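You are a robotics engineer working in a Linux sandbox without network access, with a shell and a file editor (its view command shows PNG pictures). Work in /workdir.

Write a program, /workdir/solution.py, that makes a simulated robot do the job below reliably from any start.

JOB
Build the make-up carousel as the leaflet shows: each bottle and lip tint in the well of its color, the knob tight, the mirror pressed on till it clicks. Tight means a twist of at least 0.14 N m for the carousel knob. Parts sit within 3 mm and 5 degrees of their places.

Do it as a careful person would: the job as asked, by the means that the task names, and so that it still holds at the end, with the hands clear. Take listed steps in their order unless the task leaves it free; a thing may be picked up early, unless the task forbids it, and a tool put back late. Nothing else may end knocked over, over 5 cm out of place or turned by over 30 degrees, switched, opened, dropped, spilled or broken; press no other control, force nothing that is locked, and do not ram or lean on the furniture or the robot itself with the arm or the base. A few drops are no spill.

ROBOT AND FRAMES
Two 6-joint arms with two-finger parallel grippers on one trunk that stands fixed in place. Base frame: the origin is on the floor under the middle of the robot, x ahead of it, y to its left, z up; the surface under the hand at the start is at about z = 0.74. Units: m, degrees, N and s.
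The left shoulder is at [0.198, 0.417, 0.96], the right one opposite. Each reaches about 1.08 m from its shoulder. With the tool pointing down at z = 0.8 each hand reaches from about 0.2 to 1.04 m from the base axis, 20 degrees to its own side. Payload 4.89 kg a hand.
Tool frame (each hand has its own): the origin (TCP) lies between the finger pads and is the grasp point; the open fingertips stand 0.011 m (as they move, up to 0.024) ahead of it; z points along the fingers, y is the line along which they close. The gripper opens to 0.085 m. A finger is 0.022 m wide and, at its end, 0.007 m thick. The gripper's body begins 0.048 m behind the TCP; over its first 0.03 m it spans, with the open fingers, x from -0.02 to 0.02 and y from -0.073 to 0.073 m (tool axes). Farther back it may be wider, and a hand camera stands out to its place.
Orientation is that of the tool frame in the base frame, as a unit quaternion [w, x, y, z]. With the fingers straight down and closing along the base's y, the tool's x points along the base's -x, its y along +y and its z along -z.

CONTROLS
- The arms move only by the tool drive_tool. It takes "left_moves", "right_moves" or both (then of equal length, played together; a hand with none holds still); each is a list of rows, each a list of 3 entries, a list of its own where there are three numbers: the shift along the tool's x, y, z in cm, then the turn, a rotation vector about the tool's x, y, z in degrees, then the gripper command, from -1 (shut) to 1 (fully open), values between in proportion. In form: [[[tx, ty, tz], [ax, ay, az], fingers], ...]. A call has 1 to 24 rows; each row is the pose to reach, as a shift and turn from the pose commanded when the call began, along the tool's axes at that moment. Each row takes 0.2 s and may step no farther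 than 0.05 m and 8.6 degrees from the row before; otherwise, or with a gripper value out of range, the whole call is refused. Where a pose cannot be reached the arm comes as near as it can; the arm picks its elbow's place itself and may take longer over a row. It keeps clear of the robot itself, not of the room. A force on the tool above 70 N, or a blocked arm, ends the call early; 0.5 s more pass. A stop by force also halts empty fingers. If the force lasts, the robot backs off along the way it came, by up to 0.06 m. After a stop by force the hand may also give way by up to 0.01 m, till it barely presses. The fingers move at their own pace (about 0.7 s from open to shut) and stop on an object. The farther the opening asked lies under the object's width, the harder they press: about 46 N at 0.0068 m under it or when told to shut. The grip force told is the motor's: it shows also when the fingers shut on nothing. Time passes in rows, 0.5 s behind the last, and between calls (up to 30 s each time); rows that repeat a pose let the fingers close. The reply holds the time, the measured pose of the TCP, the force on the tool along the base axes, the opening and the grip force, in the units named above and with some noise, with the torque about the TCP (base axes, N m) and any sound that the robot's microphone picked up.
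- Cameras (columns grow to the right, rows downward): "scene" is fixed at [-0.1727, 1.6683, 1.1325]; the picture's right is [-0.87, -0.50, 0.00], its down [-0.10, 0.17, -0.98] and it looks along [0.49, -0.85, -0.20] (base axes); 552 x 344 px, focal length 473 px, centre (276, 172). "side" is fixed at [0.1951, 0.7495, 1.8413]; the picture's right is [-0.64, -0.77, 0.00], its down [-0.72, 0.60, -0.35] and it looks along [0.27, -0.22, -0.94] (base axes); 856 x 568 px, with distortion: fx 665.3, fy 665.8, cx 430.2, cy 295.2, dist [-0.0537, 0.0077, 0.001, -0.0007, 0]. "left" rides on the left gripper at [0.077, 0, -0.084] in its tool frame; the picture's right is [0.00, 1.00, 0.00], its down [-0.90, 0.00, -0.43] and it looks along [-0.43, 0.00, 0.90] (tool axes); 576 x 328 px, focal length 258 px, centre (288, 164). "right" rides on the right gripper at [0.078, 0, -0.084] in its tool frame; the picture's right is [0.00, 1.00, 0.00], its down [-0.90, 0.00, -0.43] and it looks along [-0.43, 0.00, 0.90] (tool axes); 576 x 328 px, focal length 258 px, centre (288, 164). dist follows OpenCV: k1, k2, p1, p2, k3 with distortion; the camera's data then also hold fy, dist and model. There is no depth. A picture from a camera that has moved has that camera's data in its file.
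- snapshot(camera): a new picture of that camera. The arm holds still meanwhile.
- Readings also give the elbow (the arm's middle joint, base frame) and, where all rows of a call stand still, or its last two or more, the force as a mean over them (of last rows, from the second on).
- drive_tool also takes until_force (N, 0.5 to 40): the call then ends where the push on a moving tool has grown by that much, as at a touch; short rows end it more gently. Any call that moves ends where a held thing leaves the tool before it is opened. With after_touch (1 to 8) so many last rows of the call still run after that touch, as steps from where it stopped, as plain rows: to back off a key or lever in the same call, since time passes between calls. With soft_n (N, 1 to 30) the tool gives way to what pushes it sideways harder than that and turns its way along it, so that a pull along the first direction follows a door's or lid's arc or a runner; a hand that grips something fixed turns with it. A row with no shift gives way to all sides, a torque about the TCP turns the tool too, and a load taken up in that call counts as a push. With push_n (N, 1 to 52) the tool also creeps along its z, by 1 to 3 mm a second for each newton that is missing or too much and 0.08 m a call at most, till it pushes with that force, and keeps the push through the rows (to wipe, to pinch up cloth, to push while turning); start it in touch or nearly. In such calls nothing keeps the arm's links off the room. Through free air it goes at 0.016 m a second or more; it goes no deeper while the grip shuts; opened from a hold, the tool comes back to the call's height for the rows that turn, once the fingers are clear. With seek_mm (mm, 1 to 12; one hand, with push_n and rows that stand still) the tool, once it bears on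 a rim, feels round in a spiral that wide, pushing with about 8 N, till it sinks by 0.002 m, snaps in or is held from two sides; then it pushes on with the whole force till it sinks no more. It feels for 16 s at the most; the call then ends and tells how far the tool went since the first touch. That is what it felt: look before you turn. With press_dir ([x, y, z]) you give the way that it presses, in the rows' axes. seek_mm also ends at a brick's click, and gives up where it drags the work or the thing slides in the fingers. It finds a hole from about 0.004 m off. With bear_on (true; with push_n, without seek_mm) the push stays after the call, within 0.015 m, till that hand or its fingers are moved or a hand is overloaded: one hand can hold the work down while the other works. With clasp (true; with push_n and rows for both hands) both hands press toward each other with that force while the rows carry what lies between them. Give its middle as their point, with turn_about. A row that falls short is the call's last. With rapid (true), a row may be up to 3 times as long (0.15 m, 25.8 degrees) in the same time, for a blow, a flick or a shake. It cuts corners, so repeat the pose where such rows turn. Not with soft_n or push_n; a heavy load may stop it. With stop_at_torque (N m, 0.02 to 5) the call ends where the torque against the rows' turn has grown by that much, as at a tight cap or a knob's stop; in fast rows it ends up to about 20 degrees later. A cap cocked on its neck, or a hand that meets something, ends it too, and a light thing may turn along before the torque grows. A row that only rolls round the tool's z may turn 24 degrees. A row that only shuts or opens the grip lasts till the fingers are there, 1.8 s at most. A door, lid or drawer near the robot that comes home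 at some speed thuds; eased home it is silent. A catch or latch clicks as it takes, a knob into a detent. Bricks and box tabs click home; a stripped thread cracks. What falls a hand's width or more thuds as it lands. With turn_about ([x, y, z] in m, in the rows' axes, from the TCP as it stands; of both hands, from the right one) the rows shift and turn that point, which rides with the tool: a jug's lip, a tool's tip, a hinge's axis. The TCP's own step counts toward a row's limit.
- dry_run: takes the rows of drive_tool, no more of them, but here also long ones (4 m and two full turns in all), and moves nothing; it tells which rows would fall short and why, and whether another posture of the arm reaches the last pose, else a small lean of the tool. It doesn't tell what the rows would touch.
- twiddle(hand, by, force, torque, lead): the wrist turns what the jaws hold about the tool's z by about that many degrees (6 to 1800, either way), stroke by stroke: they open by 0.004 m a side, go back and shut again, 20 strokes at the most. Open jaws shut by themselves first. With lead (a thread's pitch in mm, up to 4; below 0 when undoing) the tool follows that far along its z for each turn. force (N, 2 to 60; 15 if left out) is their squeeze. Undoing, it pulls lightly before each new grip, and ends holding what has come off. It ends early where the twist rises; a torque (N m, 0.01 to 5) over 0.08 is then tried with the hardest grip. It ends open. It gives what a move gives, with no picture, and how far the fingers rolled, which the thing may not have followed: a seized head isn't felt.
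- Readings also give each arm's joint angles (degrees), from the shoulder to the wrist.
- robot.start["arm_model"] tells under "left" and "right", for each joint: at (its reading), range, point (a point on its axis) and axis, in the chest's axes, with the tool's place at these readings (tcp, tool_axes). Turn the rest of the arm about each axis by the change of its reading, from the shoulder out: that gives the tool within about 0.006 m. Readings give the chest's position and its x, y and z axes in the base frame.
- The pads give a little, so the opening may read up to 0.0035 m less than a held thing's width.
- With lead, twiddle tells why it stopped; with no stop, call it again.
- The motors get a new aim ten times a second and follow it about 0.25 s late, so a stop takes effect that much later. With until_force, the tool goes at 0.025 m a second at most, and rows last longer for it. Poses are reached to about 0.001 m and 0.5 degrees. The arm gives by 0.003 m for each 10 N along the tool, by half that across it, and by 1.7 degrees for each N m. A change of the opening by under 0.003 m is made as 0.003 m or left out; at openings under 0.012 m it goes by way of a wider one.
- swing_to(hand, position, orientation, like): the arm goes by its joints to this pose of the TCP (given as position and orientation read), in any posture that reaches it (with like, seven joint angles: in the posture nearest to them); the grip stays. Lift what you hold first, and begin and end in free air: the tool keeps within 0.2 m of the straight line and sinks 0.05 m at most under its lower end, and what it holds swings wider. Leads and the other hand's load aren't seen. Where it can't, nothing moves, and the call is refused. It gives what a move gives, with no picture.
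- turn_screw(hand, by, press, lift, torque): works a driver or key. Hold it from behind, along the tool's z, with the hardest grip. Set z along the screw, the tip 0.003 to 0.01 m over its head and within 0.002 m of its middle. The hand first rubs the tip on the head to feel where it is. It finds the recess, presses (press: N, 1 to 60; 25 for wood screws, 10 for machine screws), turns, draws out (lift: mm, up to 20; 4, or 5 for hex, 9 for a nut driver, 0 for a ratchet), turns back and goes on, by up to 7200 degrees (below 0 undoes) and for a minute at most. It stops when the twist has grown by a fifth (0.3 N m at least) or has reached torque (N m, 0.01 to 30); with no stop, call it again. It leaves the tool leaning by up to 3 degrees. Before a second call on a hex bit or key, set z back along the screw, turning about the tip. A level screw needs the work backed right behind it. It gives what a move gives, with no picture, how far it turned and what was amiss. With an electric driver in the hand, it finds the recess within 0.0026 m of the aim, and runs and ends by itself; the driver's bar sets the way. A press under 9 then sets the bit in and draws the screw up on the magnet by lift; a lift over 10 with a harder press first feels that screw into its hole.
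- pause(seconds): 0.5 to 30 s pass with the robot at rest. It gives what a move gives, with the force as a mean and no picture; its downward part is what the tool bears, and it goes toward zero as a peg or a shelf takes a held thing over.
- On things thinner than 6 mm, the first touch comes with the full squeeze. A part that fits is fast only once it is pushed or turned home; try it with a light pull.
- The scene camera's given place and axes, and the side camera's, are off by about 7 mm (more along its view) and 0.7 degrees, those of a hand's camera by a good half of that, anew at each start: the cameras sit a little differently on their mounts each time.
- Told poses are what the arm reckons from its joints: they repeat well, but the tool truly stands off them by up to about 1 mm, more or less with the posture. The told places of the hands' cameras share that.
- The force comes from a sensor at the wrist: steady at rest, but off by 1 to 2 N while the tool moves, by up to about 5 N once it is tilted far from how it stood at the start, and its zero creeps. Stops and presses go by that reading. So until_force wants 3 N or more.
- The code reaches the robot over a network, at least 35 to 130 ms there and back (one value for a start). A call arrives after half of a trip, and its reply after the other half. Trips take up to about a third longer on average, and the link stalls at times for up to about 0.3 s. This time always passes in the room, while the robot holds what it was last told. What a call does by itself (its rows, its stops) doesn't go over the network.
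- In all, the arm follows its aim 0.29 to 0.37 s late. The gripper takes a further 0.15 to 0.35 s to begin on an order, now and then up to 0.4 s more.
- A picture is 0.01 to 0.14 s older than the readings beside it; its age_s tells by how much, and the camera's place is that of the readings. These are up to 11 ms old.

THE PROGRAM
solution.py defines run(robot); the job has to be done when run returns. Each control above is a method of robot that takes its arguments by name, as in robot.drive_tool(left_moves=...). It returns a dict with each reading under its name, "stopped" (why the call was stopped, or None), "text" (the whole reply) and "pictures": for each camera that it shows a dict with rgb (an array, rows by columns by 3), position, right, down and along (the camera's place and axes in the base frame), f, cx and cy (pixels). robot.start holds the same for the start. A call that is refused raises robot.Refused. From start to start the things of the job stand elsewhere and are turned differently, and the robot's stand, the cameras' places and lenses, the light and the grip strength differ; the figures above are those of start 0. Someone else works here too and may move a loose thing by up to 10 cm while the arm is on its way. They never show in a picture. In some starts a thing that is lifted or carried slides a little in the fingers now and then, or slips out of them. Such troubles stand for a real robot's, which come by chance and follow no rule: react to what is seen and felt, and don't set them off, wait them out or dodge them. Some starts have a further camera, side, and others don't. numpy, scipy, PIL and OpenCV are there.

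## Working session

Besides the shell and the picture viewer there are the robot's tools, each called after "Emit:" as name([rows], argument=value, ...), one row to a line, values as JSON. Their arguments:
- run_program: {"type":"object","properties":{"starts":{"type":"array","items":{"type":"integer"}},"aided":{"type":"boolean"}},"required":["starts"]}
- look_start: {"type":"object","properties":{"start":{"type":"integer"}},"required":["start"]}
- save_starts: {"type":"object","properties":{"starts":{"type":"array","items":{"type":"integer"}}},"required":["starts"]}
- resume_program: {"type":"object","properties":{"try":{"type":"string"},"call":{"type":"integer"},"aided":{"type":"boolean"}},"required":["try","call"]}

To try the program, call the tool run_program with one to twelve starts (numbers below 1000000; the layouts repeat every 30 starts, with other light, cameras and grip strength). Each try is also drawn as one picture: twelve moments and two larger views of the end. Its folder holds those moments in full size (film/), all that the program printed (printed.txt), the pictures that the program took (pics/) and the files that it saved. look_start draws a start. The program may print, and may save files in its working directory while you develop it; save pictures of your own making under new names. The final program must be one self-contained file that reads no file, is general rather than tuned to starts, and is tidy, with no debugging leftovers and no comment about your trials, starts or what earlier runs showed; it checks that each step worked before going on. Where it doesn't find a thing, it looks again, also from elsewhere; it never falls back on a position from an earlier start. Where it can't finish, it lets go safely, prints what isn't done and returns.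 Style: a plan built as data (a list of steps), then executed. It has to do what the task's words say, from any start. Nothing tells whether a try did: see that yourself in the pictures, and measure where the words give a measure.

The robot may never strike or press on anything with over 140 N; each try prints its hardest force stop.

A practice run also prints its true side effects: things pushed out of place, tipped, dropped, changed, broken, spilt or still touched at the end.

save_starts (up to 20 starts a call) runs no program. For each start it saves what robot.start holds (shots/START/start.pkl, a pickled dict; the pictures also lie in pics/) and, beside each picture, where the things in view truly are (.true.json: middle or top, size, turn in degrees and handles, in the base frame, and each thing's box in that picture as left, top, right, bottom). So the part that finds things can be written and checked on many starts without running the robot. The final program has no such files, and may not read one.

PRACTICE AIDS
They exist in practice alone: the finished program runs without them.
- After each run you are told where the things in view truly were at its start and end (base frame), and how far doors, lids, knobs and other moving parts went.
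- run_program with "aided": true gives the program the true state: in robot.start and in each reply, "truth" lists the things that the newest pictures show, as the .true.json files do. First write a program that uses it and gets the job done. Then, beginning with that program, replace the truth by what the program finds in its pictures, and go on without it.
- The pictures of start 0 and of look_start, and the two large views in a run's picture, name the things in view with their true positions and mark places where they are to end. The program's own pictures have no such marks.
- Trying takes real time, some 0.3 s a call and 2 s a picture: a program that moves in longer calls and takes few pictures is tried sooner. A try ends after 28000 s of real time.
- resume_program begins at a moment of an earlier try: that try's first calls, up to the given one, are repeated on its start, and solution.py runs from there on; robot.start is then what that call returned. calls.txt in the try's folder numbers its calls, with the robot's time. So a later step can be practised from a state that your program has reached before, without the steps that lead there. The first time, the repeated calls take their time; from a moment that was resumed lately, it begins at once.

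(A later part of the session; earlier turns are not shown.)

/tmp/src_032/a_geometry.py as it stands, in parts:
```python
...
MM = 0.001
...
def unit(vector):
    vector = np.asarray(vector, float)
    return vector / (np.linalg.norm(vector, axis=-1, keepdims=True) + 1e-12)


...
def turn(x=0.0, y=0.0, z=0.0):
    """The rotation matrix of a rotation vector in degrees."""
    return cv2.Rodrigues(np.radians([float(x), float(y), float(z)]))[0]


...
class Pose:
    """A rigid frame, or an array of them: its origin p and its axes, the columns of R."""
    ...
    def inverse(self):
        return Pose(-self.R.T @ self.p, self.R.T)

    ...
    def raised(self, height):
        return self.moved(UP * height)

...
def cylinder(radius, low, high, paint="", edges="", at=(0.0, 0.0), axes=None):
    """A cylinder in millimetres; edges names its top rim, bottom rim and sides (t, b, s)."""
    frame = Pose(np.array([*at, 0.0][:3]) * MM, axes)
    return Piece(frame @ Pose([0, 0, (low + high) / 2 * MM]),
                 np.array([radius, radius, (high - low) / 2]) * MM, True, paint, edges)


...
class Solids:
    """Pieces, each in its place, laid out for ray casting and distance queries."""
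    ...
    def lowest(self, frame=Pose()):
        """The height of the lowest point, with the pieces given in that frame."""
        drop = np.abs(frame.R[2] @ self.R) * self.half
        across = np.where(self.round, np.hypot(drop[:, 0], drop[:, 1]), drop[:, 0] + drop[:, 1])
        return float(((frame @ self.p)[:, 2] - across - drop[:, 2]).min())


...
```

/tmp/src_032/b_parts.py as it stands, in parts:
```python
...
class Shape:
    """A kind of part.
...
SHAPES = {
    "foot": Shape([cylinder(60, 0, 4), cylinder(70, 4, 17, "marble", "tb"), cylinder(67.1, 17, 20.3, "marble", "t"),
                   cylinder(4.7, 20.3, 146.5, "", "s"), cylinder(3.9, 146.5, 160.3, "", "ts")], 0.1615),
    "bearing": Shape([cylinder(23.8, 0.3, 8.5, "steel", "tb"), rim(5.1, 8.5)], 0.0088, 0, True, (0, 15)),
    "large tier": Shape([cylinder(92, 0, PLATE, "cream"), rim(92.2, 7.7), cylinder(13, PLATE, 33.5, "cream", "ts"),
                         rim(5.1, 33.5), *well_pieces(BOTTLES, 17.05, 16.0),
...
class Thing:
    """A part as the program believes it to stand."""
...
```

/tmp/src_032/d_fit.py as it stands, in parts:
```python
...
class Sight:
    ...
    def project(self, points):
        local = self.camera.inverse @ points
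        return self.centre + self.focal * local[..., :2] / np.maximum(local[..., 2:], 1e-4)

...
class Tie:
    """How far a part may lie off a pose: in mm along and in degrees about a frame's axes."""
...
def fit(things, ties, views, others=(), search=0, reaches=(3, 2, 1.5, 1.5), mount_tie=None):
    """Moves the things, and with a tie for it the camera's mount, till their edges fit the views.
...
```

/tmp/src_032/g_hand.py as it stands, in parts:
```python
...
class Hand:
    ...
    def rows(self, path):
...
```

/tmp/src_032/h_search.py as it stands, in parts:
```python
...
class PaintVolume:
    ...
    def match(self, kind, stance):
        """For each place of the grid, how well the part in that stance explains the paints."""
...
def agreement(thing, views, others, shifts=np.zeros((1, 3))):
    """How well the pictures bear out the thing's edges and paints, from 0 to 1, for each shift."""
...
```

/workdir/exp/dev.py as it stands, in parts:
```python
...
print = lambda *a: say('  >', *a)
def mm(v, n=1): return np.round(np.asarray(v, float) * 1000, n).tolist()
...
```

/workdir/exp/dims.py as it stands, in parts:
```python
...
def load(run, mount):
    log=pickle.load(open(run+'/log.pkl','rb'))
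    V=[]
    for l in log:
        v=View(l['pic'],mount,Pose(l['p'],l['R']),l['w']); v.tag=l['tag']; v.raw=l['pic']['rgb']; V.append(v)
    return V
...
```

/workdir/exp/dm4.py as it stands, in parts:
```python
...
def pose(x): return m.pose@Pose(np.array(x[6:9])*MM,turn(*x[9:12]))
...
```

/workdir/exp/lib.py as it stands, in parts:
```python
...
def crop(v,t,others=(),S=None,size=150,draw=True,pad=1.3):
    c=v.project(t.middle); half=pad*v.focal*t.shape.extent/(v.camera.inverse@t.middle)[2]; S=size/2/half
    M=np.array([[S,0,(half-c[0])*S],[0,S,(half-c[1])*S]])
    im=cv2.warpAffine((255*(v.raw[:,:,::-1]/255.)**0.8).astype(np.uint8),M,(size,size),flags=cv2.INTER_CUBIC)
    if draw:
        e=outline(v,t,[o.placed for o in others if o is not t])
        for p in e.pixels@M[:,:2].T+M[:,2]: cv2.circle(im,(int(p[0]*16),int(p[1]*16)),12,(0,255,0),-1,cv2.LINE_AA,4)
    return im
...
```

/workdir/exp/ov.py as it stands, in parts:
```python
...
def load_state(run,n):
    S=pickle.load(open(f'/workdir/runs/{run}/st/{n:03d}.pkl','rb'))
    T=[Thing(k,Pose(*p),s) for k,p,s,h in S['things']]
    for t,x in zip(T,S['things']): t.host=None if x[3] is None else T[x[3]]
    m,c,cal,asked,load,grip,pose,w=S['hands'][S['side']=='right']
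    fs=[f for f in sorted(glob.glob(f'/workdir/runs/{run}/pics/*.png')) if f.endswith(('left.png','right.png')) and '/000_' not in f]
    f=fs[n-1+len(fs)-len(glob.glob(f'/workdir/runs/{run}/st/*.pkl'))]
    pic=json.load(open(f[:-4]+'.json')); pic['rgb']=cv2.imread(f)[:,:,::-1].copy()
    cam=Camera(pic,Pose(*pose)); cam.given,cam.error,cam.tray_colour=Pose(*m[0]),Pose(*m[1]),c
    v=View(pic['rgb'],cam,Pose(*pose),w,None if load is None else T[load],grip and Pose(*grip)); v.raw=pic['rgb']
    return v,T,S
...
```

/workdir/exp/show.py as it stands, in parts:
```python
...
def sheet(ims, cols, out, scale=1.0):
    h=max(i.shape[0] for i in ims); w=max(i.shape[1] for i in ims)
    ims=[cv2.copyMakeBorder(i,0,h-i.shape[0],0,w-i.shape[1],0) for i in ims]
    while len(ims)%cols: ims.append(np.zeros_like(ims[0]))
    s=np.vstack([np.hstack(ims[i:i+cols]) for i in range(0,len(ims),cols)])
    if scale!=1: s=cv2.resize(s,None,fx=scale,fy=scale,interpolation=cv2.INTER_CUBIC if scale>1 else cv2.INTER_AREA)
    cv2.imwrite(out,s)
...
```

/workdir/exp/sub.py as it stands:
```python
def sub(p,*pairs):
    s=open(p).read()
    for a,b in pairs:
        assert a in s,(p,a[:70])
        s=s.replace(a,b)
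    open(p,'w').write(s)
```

View /workdir/pics/a.png

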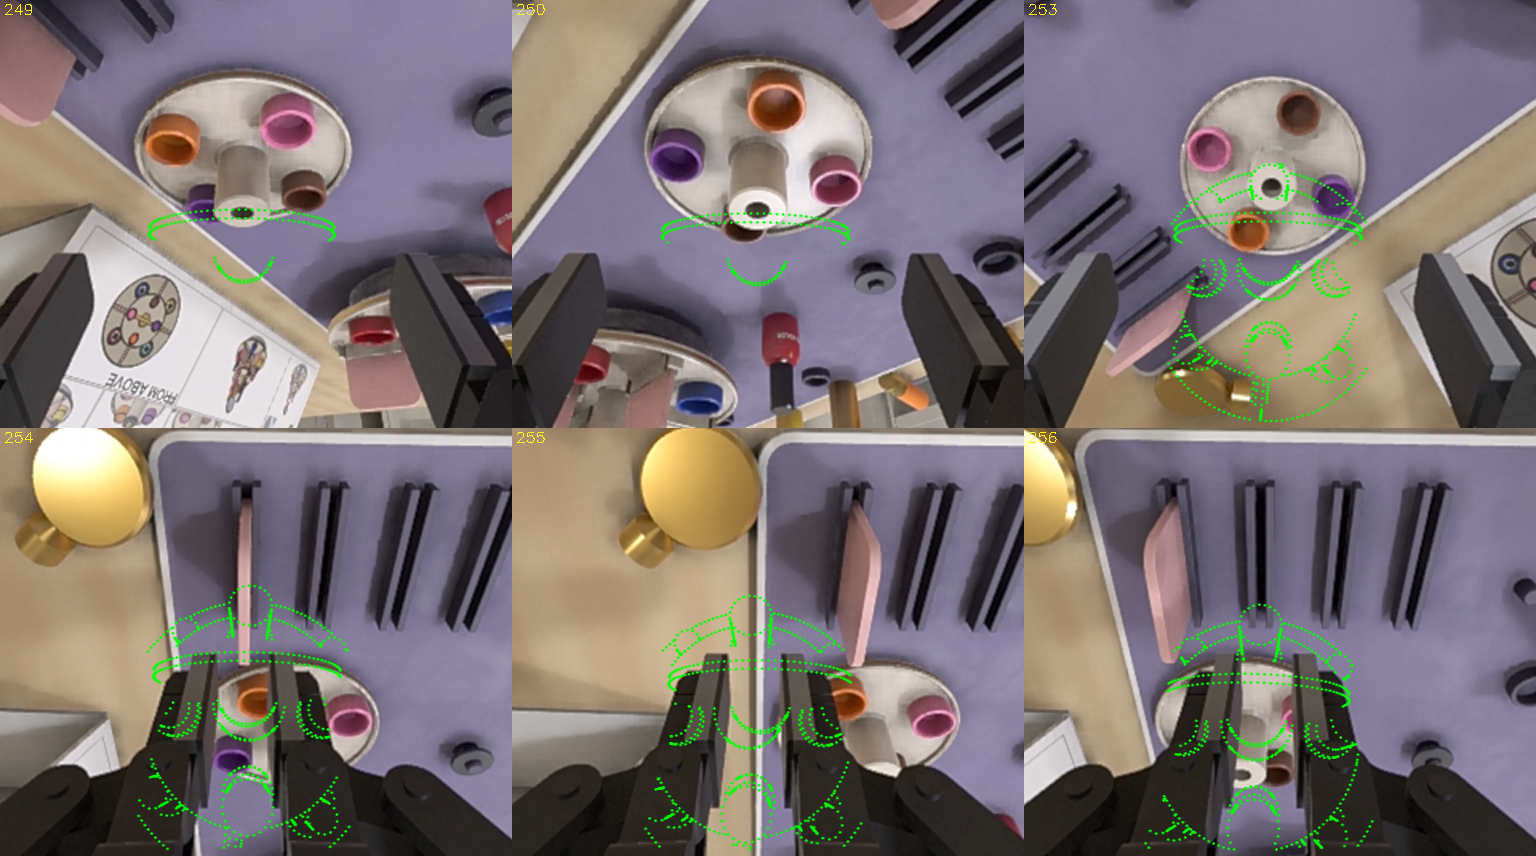

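```bash
cd /workdir/runs/032_start36 && ls pics/*.png | wc -l; ls st | wc -l; ls pics/*.png | head -8; ls pics/*.png | tail -4; ls; ls film | head -20; grep -c snapshot calls.txt; df -h /workdir | tail -1
```

```text
431
427
pics/000_left.png
pics/000_right.png
pics/000_scene.png
pics/000_side.png
pics/006_left.png
pics/009_left.png
pics/013_left.png
pics/016_left.png
pics/990_left.png
pics/993_left.png
pics/996_left.png
pics/999_left.png
calls.txt
cp00.pkl
cp01.pkl
cp02.pkl
cp03.pkl
cp04.pkl
cp05.pkl
cp06.pkl
cp07.pkl
cp08.pkl
cp09.pkl
cp10.pkl
cp11.pkl
cp12.pkl
cp13.pkl
cp14.pkl
cp15.pkl
cp16.pkl
cp17.pkl
cp18.pkl
film
film.png
log.txt
pics
printed.txt
solution.py
st
start.pkl
00_0s.png
01_56s.png
02_119s.png
03_188s.png
04_300s.png
05_415s.png
06_638s.png
07_829s.png
08_1027s.png
09_1270s.png
10_1486s.png
11_1814s.png
427
/dev/vda        252G  3.6G   78G   5% /
```

```bash
cd /workdir/exp && export OMP_NUM_THREADS=1 OPENBLAS_NUM_THREADS=1 && python - <<'E'
from sub import sub
sub('ov.py',("sorted(glob.glob(f'/workdir/runs/{run}/pics/*.png'))","sorted(glob.glob(f'/workdir/runs/{run}/pics/*.png'),key=lambda f:int(f.split('/')[-1].split('_')[0]))"))
E
python ov.py 032_start36 "[249,250,253,254,255,256]" 3 1.6 130,60,450,328
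```

```text
(no output)
```

View /workdir/pics/a.png

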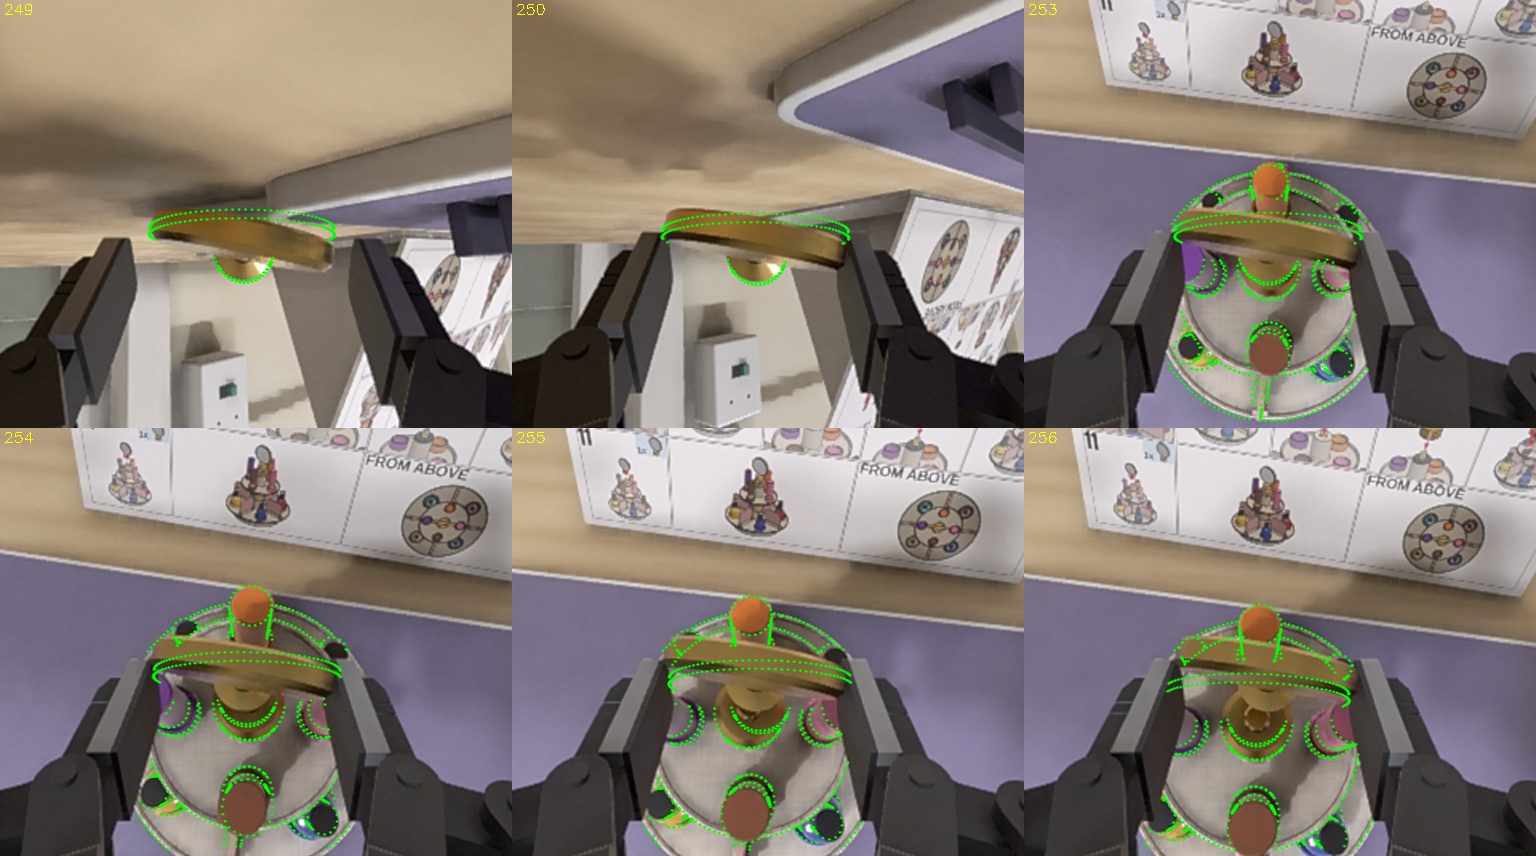

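```bash
cd /workdir/exp && export OMP_NUM_THREADS=1 OPENBLAS_NUM_THREADS=1 && cat > t1.py <<'E'
from ov import *
run='032_start36'
VS=[load_state(run,n) for n in range(243,251)]
ims=[]
for n,(v,T,S) in zip(range(243,251),VS):
    t=[x for x in VS[-2][1] if x.kind=='mirror'][0] if n<250 else [x for x in T if x.kind=='mirror'][0]
    ims.append(crop(v,t,size=300,pad=1.5))
sheet(ims,4,'/workdir/pics/a.png')
E
python t1.py
```

```text
(no output)
```

View /workdir/pics/a.png

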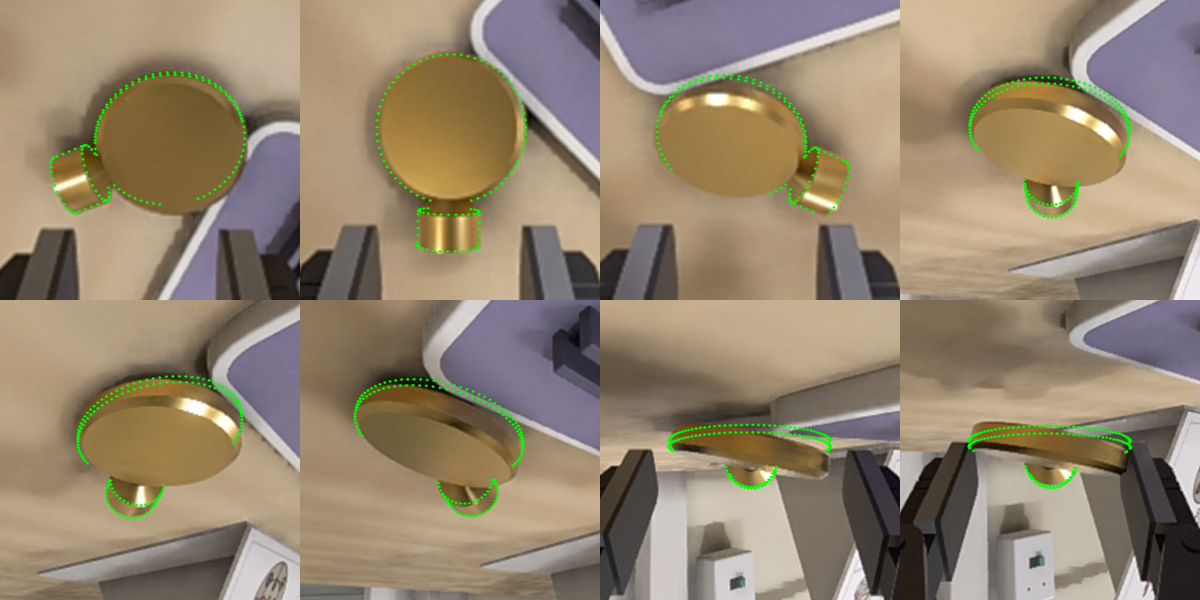

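```bash
cd /workdir/exp && export OMP_NUM_THREADS=1 OPENBLAS_NUM_THREADS=1 && for s in 35 37 38 40 44; do echo == $s; sed -n '/CP 18/,$p' ../runs/032_start$s/log.txt | grep -E "CP|take|seen|load|caught|press|seated|gauge" | cut -c1-130; done
```

```text
== 35
CP 18 call 762 t=1103 cpu=160 pic=223 mirror
  seen mirror 0.70 [-0.23, -0.02, 1.63] [0.8, -2.4, 0.5] t96
  take #774 mirror right c19 lean -45 world 51/45 tip [0.0, 2.0, 33.0] gap 6
  seen mirror 0.59 [0.24, 0.18, 0.92] [-0.1, 0.4, 0.2] t96
  seen mirror 0.57 [-0.04, 0.08, 0.21] [0.1, 0.1, -0.1] t95
  load p231 0.54 [-0.06, -0.37, -0.05] [-0.5, 0.1, -0.4] w52.0 
  load p234 0.49 [-0.06, 0.09, -0.03] [-0.5, -0.0, 0.5] w52.0 
  load p235 0.46 [-0.0, 0.09, 0.0] [-0.1, 0.0, 0.2] w52.0 
  > press touch 1.6
  > seated mirror 0.47 [0.3, 0.1, -0.4] 0.0 True
== 37
CP 18 call 787 t=1073 cpu=170 pic=230 mirror
  seen mirror 0.54 [-1.26, -0.73, 4.59] [-0.2, -0.8, 0.0] t96
  take #796 mirror left c22 lean 75 world 21/75 tip [-0.0, -1.0, 33.0] gap 6
  seen mirror 0.66 [2.02, 0.54, -3.95] [-1.3, -1.4, -1.6] t95
  seen mirror 0.64 [-0.07, -0.44, 0.3] [-0.7, -0.4, -0.8] t94
  ! take the fingers have missed the mirror
  seen mirror 0.67 [0.85, 0.51, 0.56] [-0.0, -1.6, 1.2] t96
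  take #828 mirror left c18 lean 60 world 36/60 tip [-0.0, -0.0, 32.0] gap 6
  seen mirror 0.74 [-0.34, 0.02, 0.62] [0.4, -0.4, 0.5] t96
  seen mirror 0.75 [0.08, 0.11, -0.2] [-0.1, 0.1, 0.1] t96
  load p248 0.77 [0.0, -0.12, -0.02] [0.0, -0.0, -0.0] w52.0 
  load p251 0.76 [-0.05, -0.09, 0.02] [-0.0, 0.0, -0.0] w52.0 
  load p252 0.72 [-0.01, 0.01, 0.04] [-0.2, 0.0, -0.1] w52.0 
  > press touch 5.0
  > seated mirror 0.75 [-0.7, 0.8, -0.0] 0.2 True
== 38
CP 18 call 869 t=1239 cpu=224 pic=257 mirror
  seen mirror 0.65 [0.12, 1.02, 1.15] [2.2, 0.1, 0.2] t93
  take #878 mirror left c62 lean 68 world 26/67 tip [0.0, -2.0, 32.0] gap 6
  seen mirror 0.68 [0.31, 0.19, -0.59] [-3.6, 2.0, -2.1] t95
  seen mirror 0.73 [0.4, 0.07, -0.32] [-2.6, 1.8, -1.1] t97
  load p265 0.75 [0.21, 0.32, 0.18] [-0.2, 0.0, 0.4] w51.8 
  load p268 0.75 [0.11, 0.02, 0.08] [-0.4, 0.0, -0.2] w51.8 
  load p269 0.75 [0.04, 0.06, 0.05] [-0.6, 0.0, -0.3] w51.8 
  > press touch 0.8
  > seated mirror 0.76 [-0.3, 0.1, -0.4] 0.0 True
== 40
CP 18 call 798 t=1095 cpu=167 pic=235 mirror
  seen mirror 0.74 [0.36, -0.36, 0.34] [-0.3, 2.0, -0.1] t92
  take #807 mirror left c24 lean 60 world 32/60 tip [0.0, 2.0, 32.0] gap 6
  seen mirror 0.74 [0.19, -0.3, -1.3] [-1.2, -0.7, -1.0] t91
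  seen mirror 0.74 [-0.02, 0.09, 0.08] [-1.3, -0.2, -0.7] t91
  load p243 0.76 [0.27, -0.11, 0.26] [-0.1, 0.1, 0.1] w51.8 
  load p246 0.76 [0.13, 0.18, 0.11] [0.2, 0.0, 0.1] w51.8 
  load p247 0.74 [-0.04, 0.02, 0.02] [0.3, 0.0, 0.2] w51.8 
  > caught -0.8
  load p248 0.73 [-0.21, 0.03, 0.4] [0.2, 0.2, 0.1] w51.8 
  > caught -1.8
  load p249 0.76 [-0.0, 0.19, 0.12] [0.1, 0.3, 0.3] w51.8 
  > caught -2.0
  > gauge -1.0
  load p250 0.77 [-0.83, -0.01, -0.44] [0.1, -0.1, 0.0] w51.8 
  > press touch 1.5
  > seated mirror 0.75 [-0.5, 0.3, -0.3] 0.0 True
== 44
CP 18 call 747 t=1055 cpu=155 pic=225 mirror
  seen mirror 0.77 [0.4, -0.12, -0.94] [0.0, -2.2, 0.5] t98
  take #756 mirror left c18 lean 45 world 53/45 tip [-0.0, 2.0, 33.0] gap 6
  seen mirror 0.71 [0.34, 0.02, -0.3] [1.7, 0.1, 1.5] t98
  seen mirror 0.73 [-0.2, 0.3, 0.11] [-1.0, -0.5, -0.5] t97
  load p233 0.75 [0.31, 0.2, 0.01] [-0.2, 0.1, 0.2] w51.9 
  load p236 0.76 [0.08, -0.15, 0.13] [-0.4, -0.0, -0.4] w51.9 
  load p237 0.69 [0.05, -0.01, 0.11] [-0.2, -0.0, -0.2] w51.9 
  > caught -1.8
  load p238 0.7 [-0.41, 0.16, 0.53] [0.2, 0.1, 0.2] w51.9 
  > press touch 1.5
  > seated mirror 0.71 [-0.6, 0.6, 0.1] 0.0 True
```

```bash
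cd /workdir/exp && export OMP_NUM_THREADS=1 OPENBLAS_NUM_THREADS=1 && cat > t1.py <<'E'
from ov import *
ims=[]
for run,n in [('032_start35',230),('032_start35',232),('032_start35',235),('032_start37',247),('032_start37',252),('032_start38',269),('032_start40',247),('032_start44',237),('032_start44',232)]:
    v,T,S=load_state(run,n+1); t=[x for x in T if x.kind=='mirror'][0]
    if v.load: t=Thing('mirror',t.pose)
    v0,T0,S0=load_state(run,n)
    if v0.load: t=Thing('mirror',v0.tool@Pose(*S['hands'][S['side']=='right'][5]))
    else: t=[x for x in T0 if x.kind=='mirror'][0]
    ims.append(crop(v0,t,size=440,pad=1.0))
sheet(ims,3,'/workdir/pics/a.png')
E
python t1.py
```

```text
(no output)
```

View /workdir/pics/a.png

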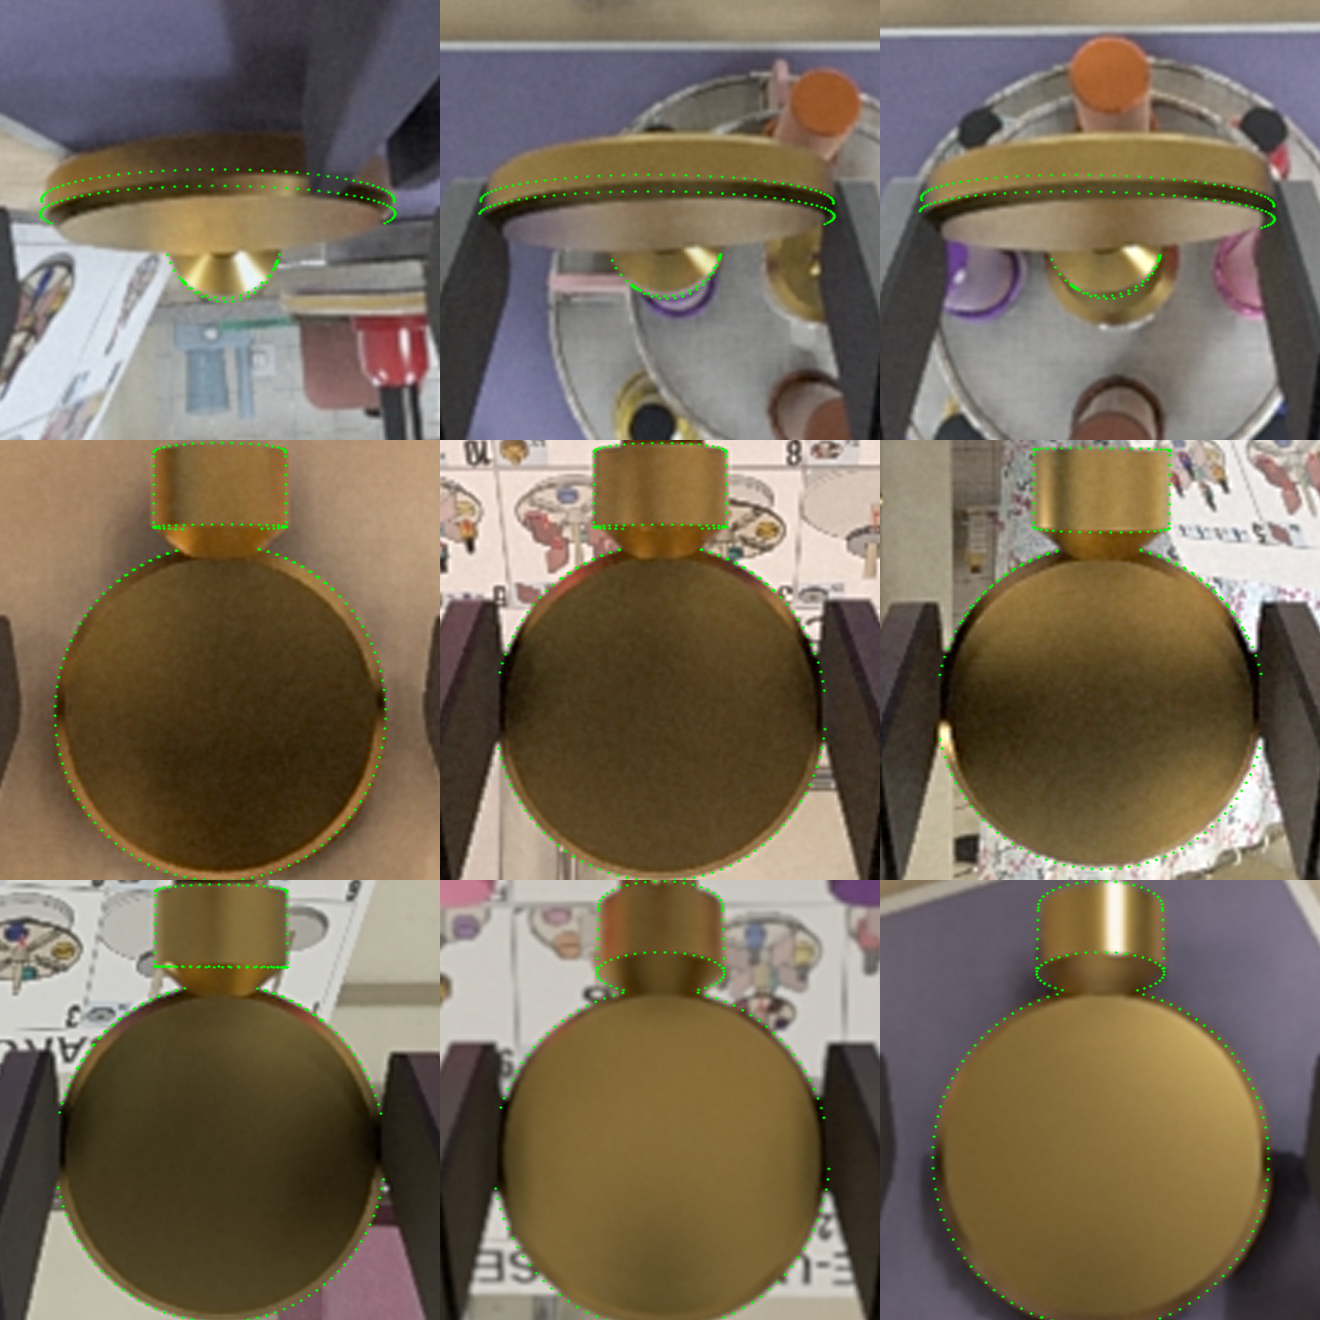

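```bash
cd /workdir/exp && export OMP_NUM_THREADS=1 OPENBLAS_NUM_THREADS=1 && python ov.py 032_start36 "[257,260,261,262,263,264]" 3 1.2 100,0,476,328 n
```

```text
(no output)
```

View /workdir/pics/a.png

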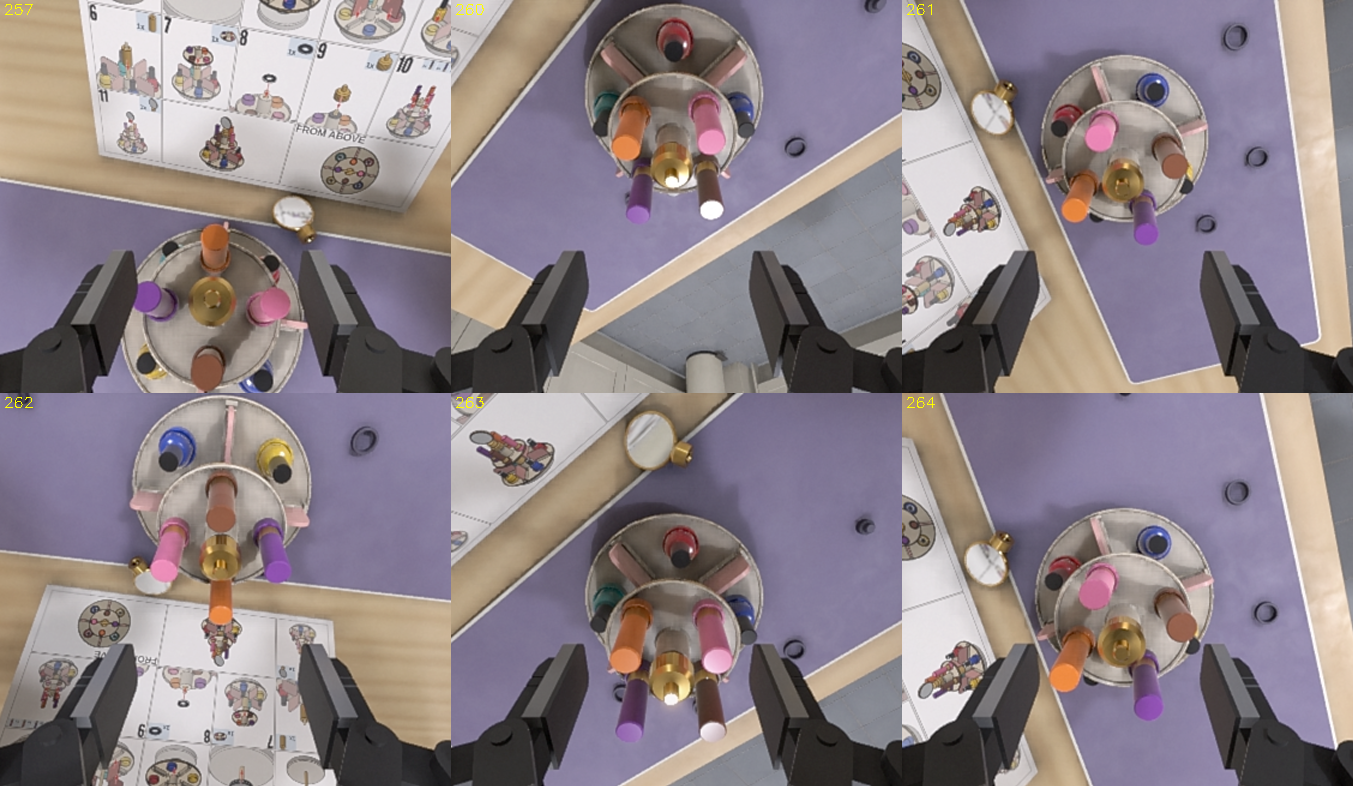

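```bash
cd /workdir/exp && export OMP_NUM_THREADS=1 OPENBLAS_NUM_THREADS=1 && cat > t2.py <<'E'
from ov import *
def model(a,b,c,R2,R=26.1,C=41.1):
    d=lambda r,l,h,p,e: cylinder(r,l,h,p,e,(0,0,C),turn(x=90))
    return Shape([cylinder(10.7,0,12.2,"gold","tbs"),cylinder(6,12.2,16,"gold"),d(R,a,b,"gold","tbs"),d(R2,c,a,"gold","b")],0.067,180,tilts=(97,))
data=[]
for run,ns in [('032_start35',range(224,231)),('032_start36',range(243,250)),('032_start37',range(241,248)),('032_start38',range(258,265)),('032_start40',range(236,243)),('032_start44',range(226,233))]:
    L=[load_state(run,n) for n in ns]; T=L[-1][1]; t=[x for x in T if x.kind=='mirror'][0]
    P=t.pose if t.pose.R[2,1]>0 else t.pose@Pose(R=turn(z=180))
    data.append(([l[0] for l in L],[x for x in T if x is not t],P))
def ev(p,wide=False):
    SHAPES['mirror']=model(*p); out=[]
    for i,(V,O,P) in enumerate(data):
        c=[]
        for s in ((-12,-6,0,6,12) if wide else (0,)):
          for dz in ((-1.5,0,1.5) if wide else (0,)):
            t=Thing('mirror',(P@Pose(R=turn(z=s))).raised(dz*MM)); fit([t],[Tie(t.pose,(6,6,6),(10,10,10),Pose(t.middle))],V,O,reaches=(2.5,2,2,1.5,1.5)); t.score=agreement(t,V,O)[0]; c.append(t)
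        t=max(c,key=by_score); out.append(t.score)
        if wide: data[i]=(V,O,t.pose)
    return out
p=[-1.5,3.5,-3.5,24.3,26.1,41.1]
print(np.round(ev(p,True),3))
for it in range(3):
    for k in range(6):
        r=[]
        for d in (-0.5,-0.25,0,0.25,0.5):
            q=list(p); q[k]+=d/(1+it//2); r.append((np.mean(ev(q)),q))
        p=max(r)[1]
    print(np.round(p,2),np.round(ev(p,True),3))
for V,O,P in data: print(round(P.tilt,1), np.round(np.degrees(np.arcsin(P.R[2,0])),1), mm(Solids((P,SHAPES['mirror'].pieces)).lowest()-0.748))
ims=[]
for V,O,P in data[:3]:
    ims+=[crop(v,Thing('mirror',P),size=280,pad=1.1) for v in (V[0],V[2],V[4],V[6])]
sheet(ims,4,'/workdir/pics/a.png')
E
time python t2.py
```

```text
[0.715 0.561 0.718 0.712 0.714 0.711]
[-1.25  3.25 -3.5  24.05 26.1  41.1 ] [0.729 0.657 0.729 0.713 0.72  0.709]
[-1.5   3.5  -3.5  24.05 26.1  41.1 ] [0.733 0.703 0.731 0.707 0.716 0.706]
[-1.38  3.5  -3.5  24.05 25.98 40.98] [0.742 0.702 0.722 0.711 0.723 0.711]
96.9 -1.4 -0.8
91.0 -14.0 -7.9
96.5 -1.6 -7.9
96.8 3.2 0.4
89.7 0.7 -6.3
97.3 -0.0 0.7
real	2m0.027s
user	1m54.950s
sys	0m0.384s
```

View /workdir/pics/a.png

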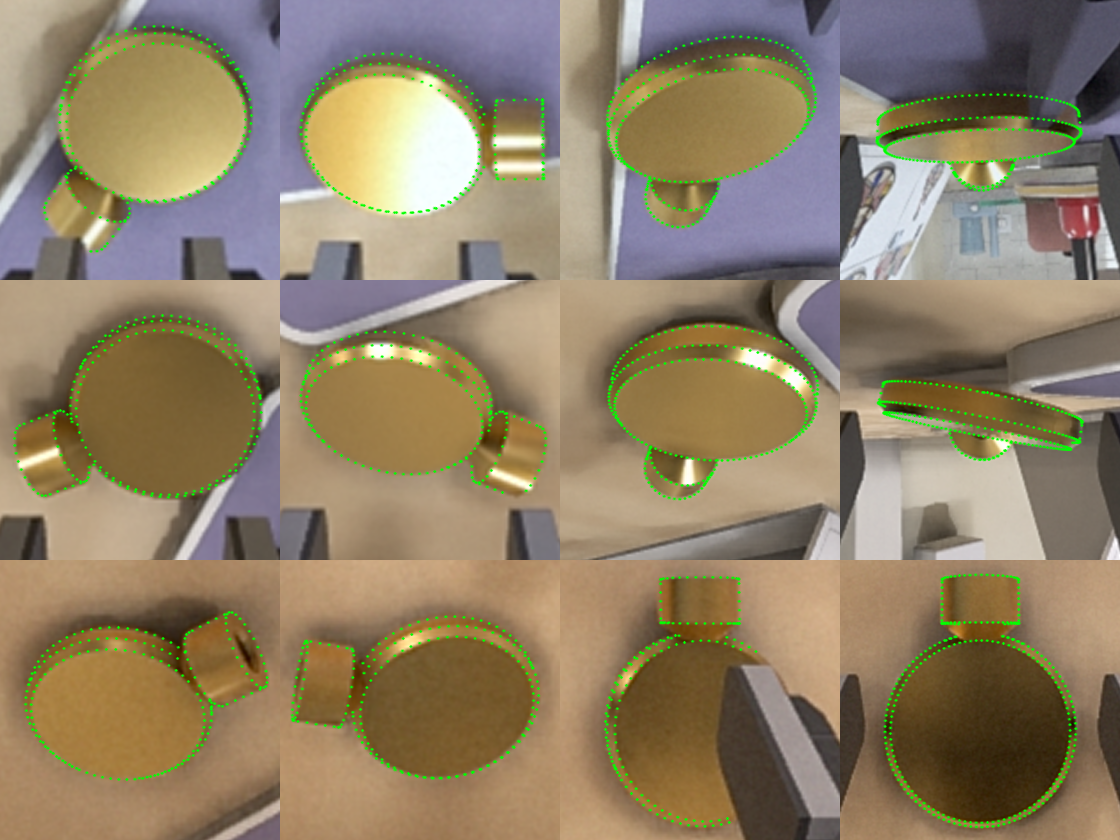

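```bash
cd /workdir/exp && export OMP_NUM_THREADS=1 OPENBLAS_NUM_THREADS=1 && cat > t1.py <<'E'
from ov import *
best=[]
for run in ['032_start%d'%s for s in (30,34,35,36,37,38,40,44,55)]:
    for f in sorted(glob.glob(f'/workdir/runs/{run}/st/*.pkl'))[20:270:1]:
        S=pickle.load(open(f,'rb')); m,c,cal,asked,load,grip,pose,w=S['hands'][S['side']=='right']
        if not len(S['leaflet']): continue
        L=S['leaflet'].reshape(-1,45,3); cam=Pose(*pose)@Pose(*m[0])
        for name,pt in (('above',L[4,36]),('final',L[4,19])):
            q=cam.inverse@pt; n=unit(np.cross(L[0,-1]-L[0,0],L[-1,0]-L[0,0]))
            if q[2]>0.05 and abs(q[0]/q[2])<0.9 and -0.5<q[1]/q[2]<0.1 and abs(unit(pt-cam.p)@n)>0.7 and load is None: best.append((q[2],name,run,int(f[-7:-4]),pt))
ims=[]
for name in ('above','final'):
  for d,_,run,n,pt in sorted([b for b in best if b[1]==name],key=lambda b:b[0])[:6:2]:
    v,T,S=load_state(run,n); c=v.project(pt); h=0.06*v.focal/d; k=440/2/h
    ims.append(cv2.warpAffine(v.raw[:,:,::-1].copy(),np.array([[-k,0,(h+c[0])*k],[0,-k,(h+c[1])*k]]),(440,440),flags=cv2.INTER_CUBIC)); print(name,run,n,round(d,3))
sheet(ims,3,'/workdir/pics/a.png')
E
python t1.py
```

```text
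above 032_start38 260 0.153
above 032_start30 75 0.17
above 032_start55 61 0.194
final 032_start55 83 0.153
final 032_start35 54 0.174
final 032_start38 63 0.194
```

View /workdir/pics/a.png

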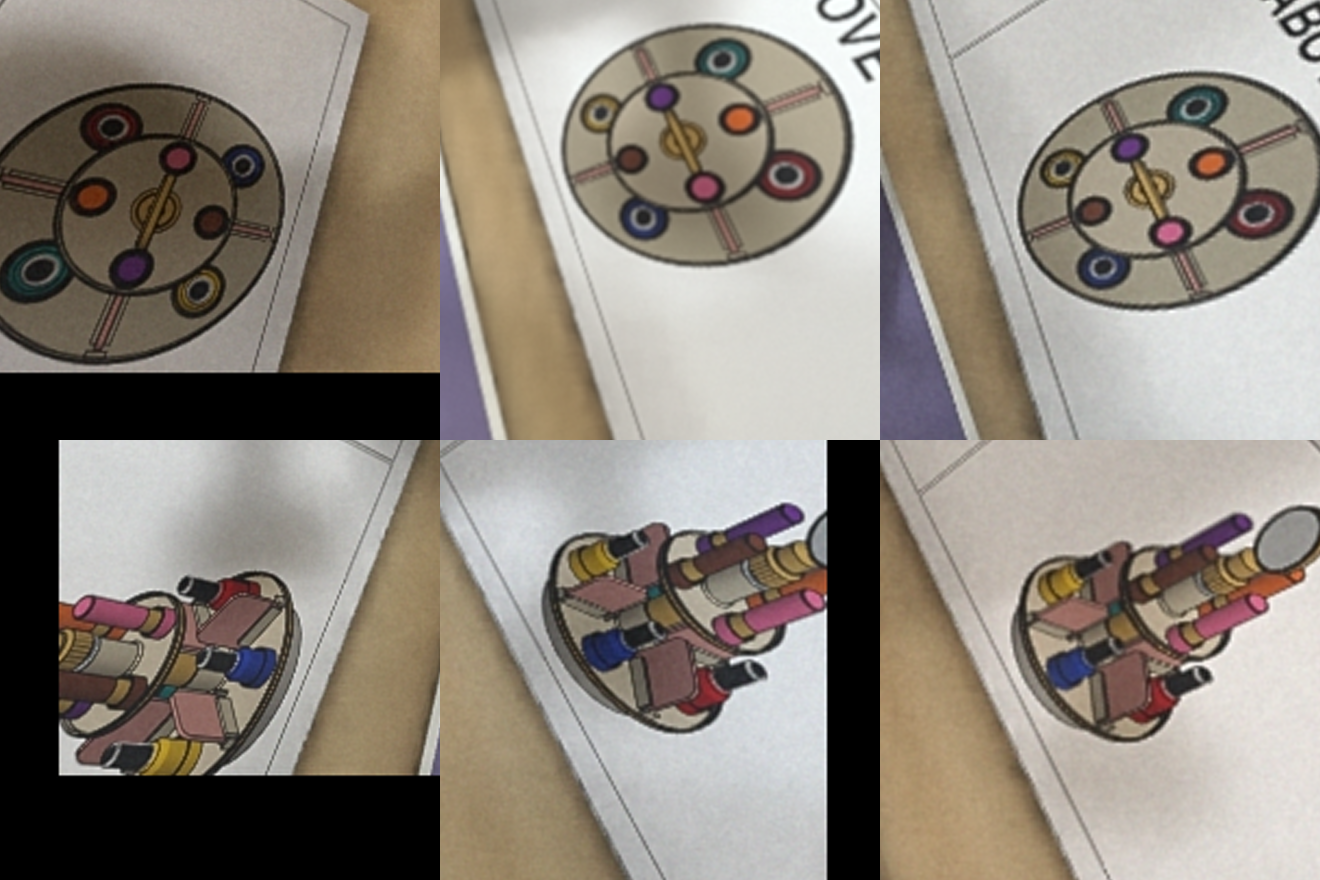

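```bash
cd /workdir/runs && python - <<'E'
import re,glob,numpy as np
for f in sorted(glob.glob('032_*/log.txt')):
    cur=None; rows=[]; n=0
    def flush():
        if cur and any(np.abs(r[2]).max()>=3 for r in rows): print(f[9:11],cur,' '.join('p%s:%s%s'%(a,b,str(c).replace(' ','').replace('.0','')) for a,b,c in rows[:5]))
    for l in open(f):
        m=re.match(r'  take #\d+ (.*?) (left|right) c\d+ lean (\S+) world (\S+)',l)
        if m: flush(); cur=m.group(1)+' '+m.group(4); rows=[]; n+=1
        m=re.match(r'  load p(\d+) (\S+) .*TRUE (\[.*?\])',l)
        if m: rows.append((m.group(1),m.group(2),eval(m.group(3))))
    flush()
    print('--',f[9:11],n,'takes;',[l.strip()[16:-1] for l in open(f) if 'Trying' in l][:7])
E
```

```text
30 purple tint 15/15 p228:0.75[1,-0,3] p229:0.66[-0,0,3] p230:0.78[-0,1,2]
-- 30 21 takes; ['the large tier has slipped out of the fingers', 'the large tier is no longer where it was']
-- 34 18 takes; []
-- 35 19 takes; []
-- 36 21 takes; ['the divider is no longer where it was', 'the divider is no longer where it was', 'the mirror is not on its seat', 'the mirror is nowhere to be seen', 'the mirror is nowhere to be seen', 'the mirror is nowhere to be seen', 'the mirror is nowhere to be seen']
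-- 37 21 takes; ['the divider is no longer where it was', 'the fingers have missed the mirror']
38 divider 0/0 p92:0.89[-0,0,0] p93:0.79[-1,-1,-5] p94:0.82[-1,-1,-5]
-- 38 21 takes; ['the bearing has slipped out of the fingers']
39 divider 0/0 p88:0.7[-0,-0,-21]
-- 39 13 takes; ['the divider is not on its seat', 'the divider is no longer where it was']
40 large tier 38/37 p49:0.7[0,-0,-0] p52:0.28[-1,-0,-4] p53:0.25[-1,-1,-4]
40 divider 7/7 p81:0.72[0,0,-0] p82:0.62[1,0,-5] p83:0.73[0,-0,-5]
-- 40 20 takes; ['the bearing has slipped out of the fingers']
-- 44 19 takes; []
-- 55 21 takes; ['the fingers have missed the bearing']
```

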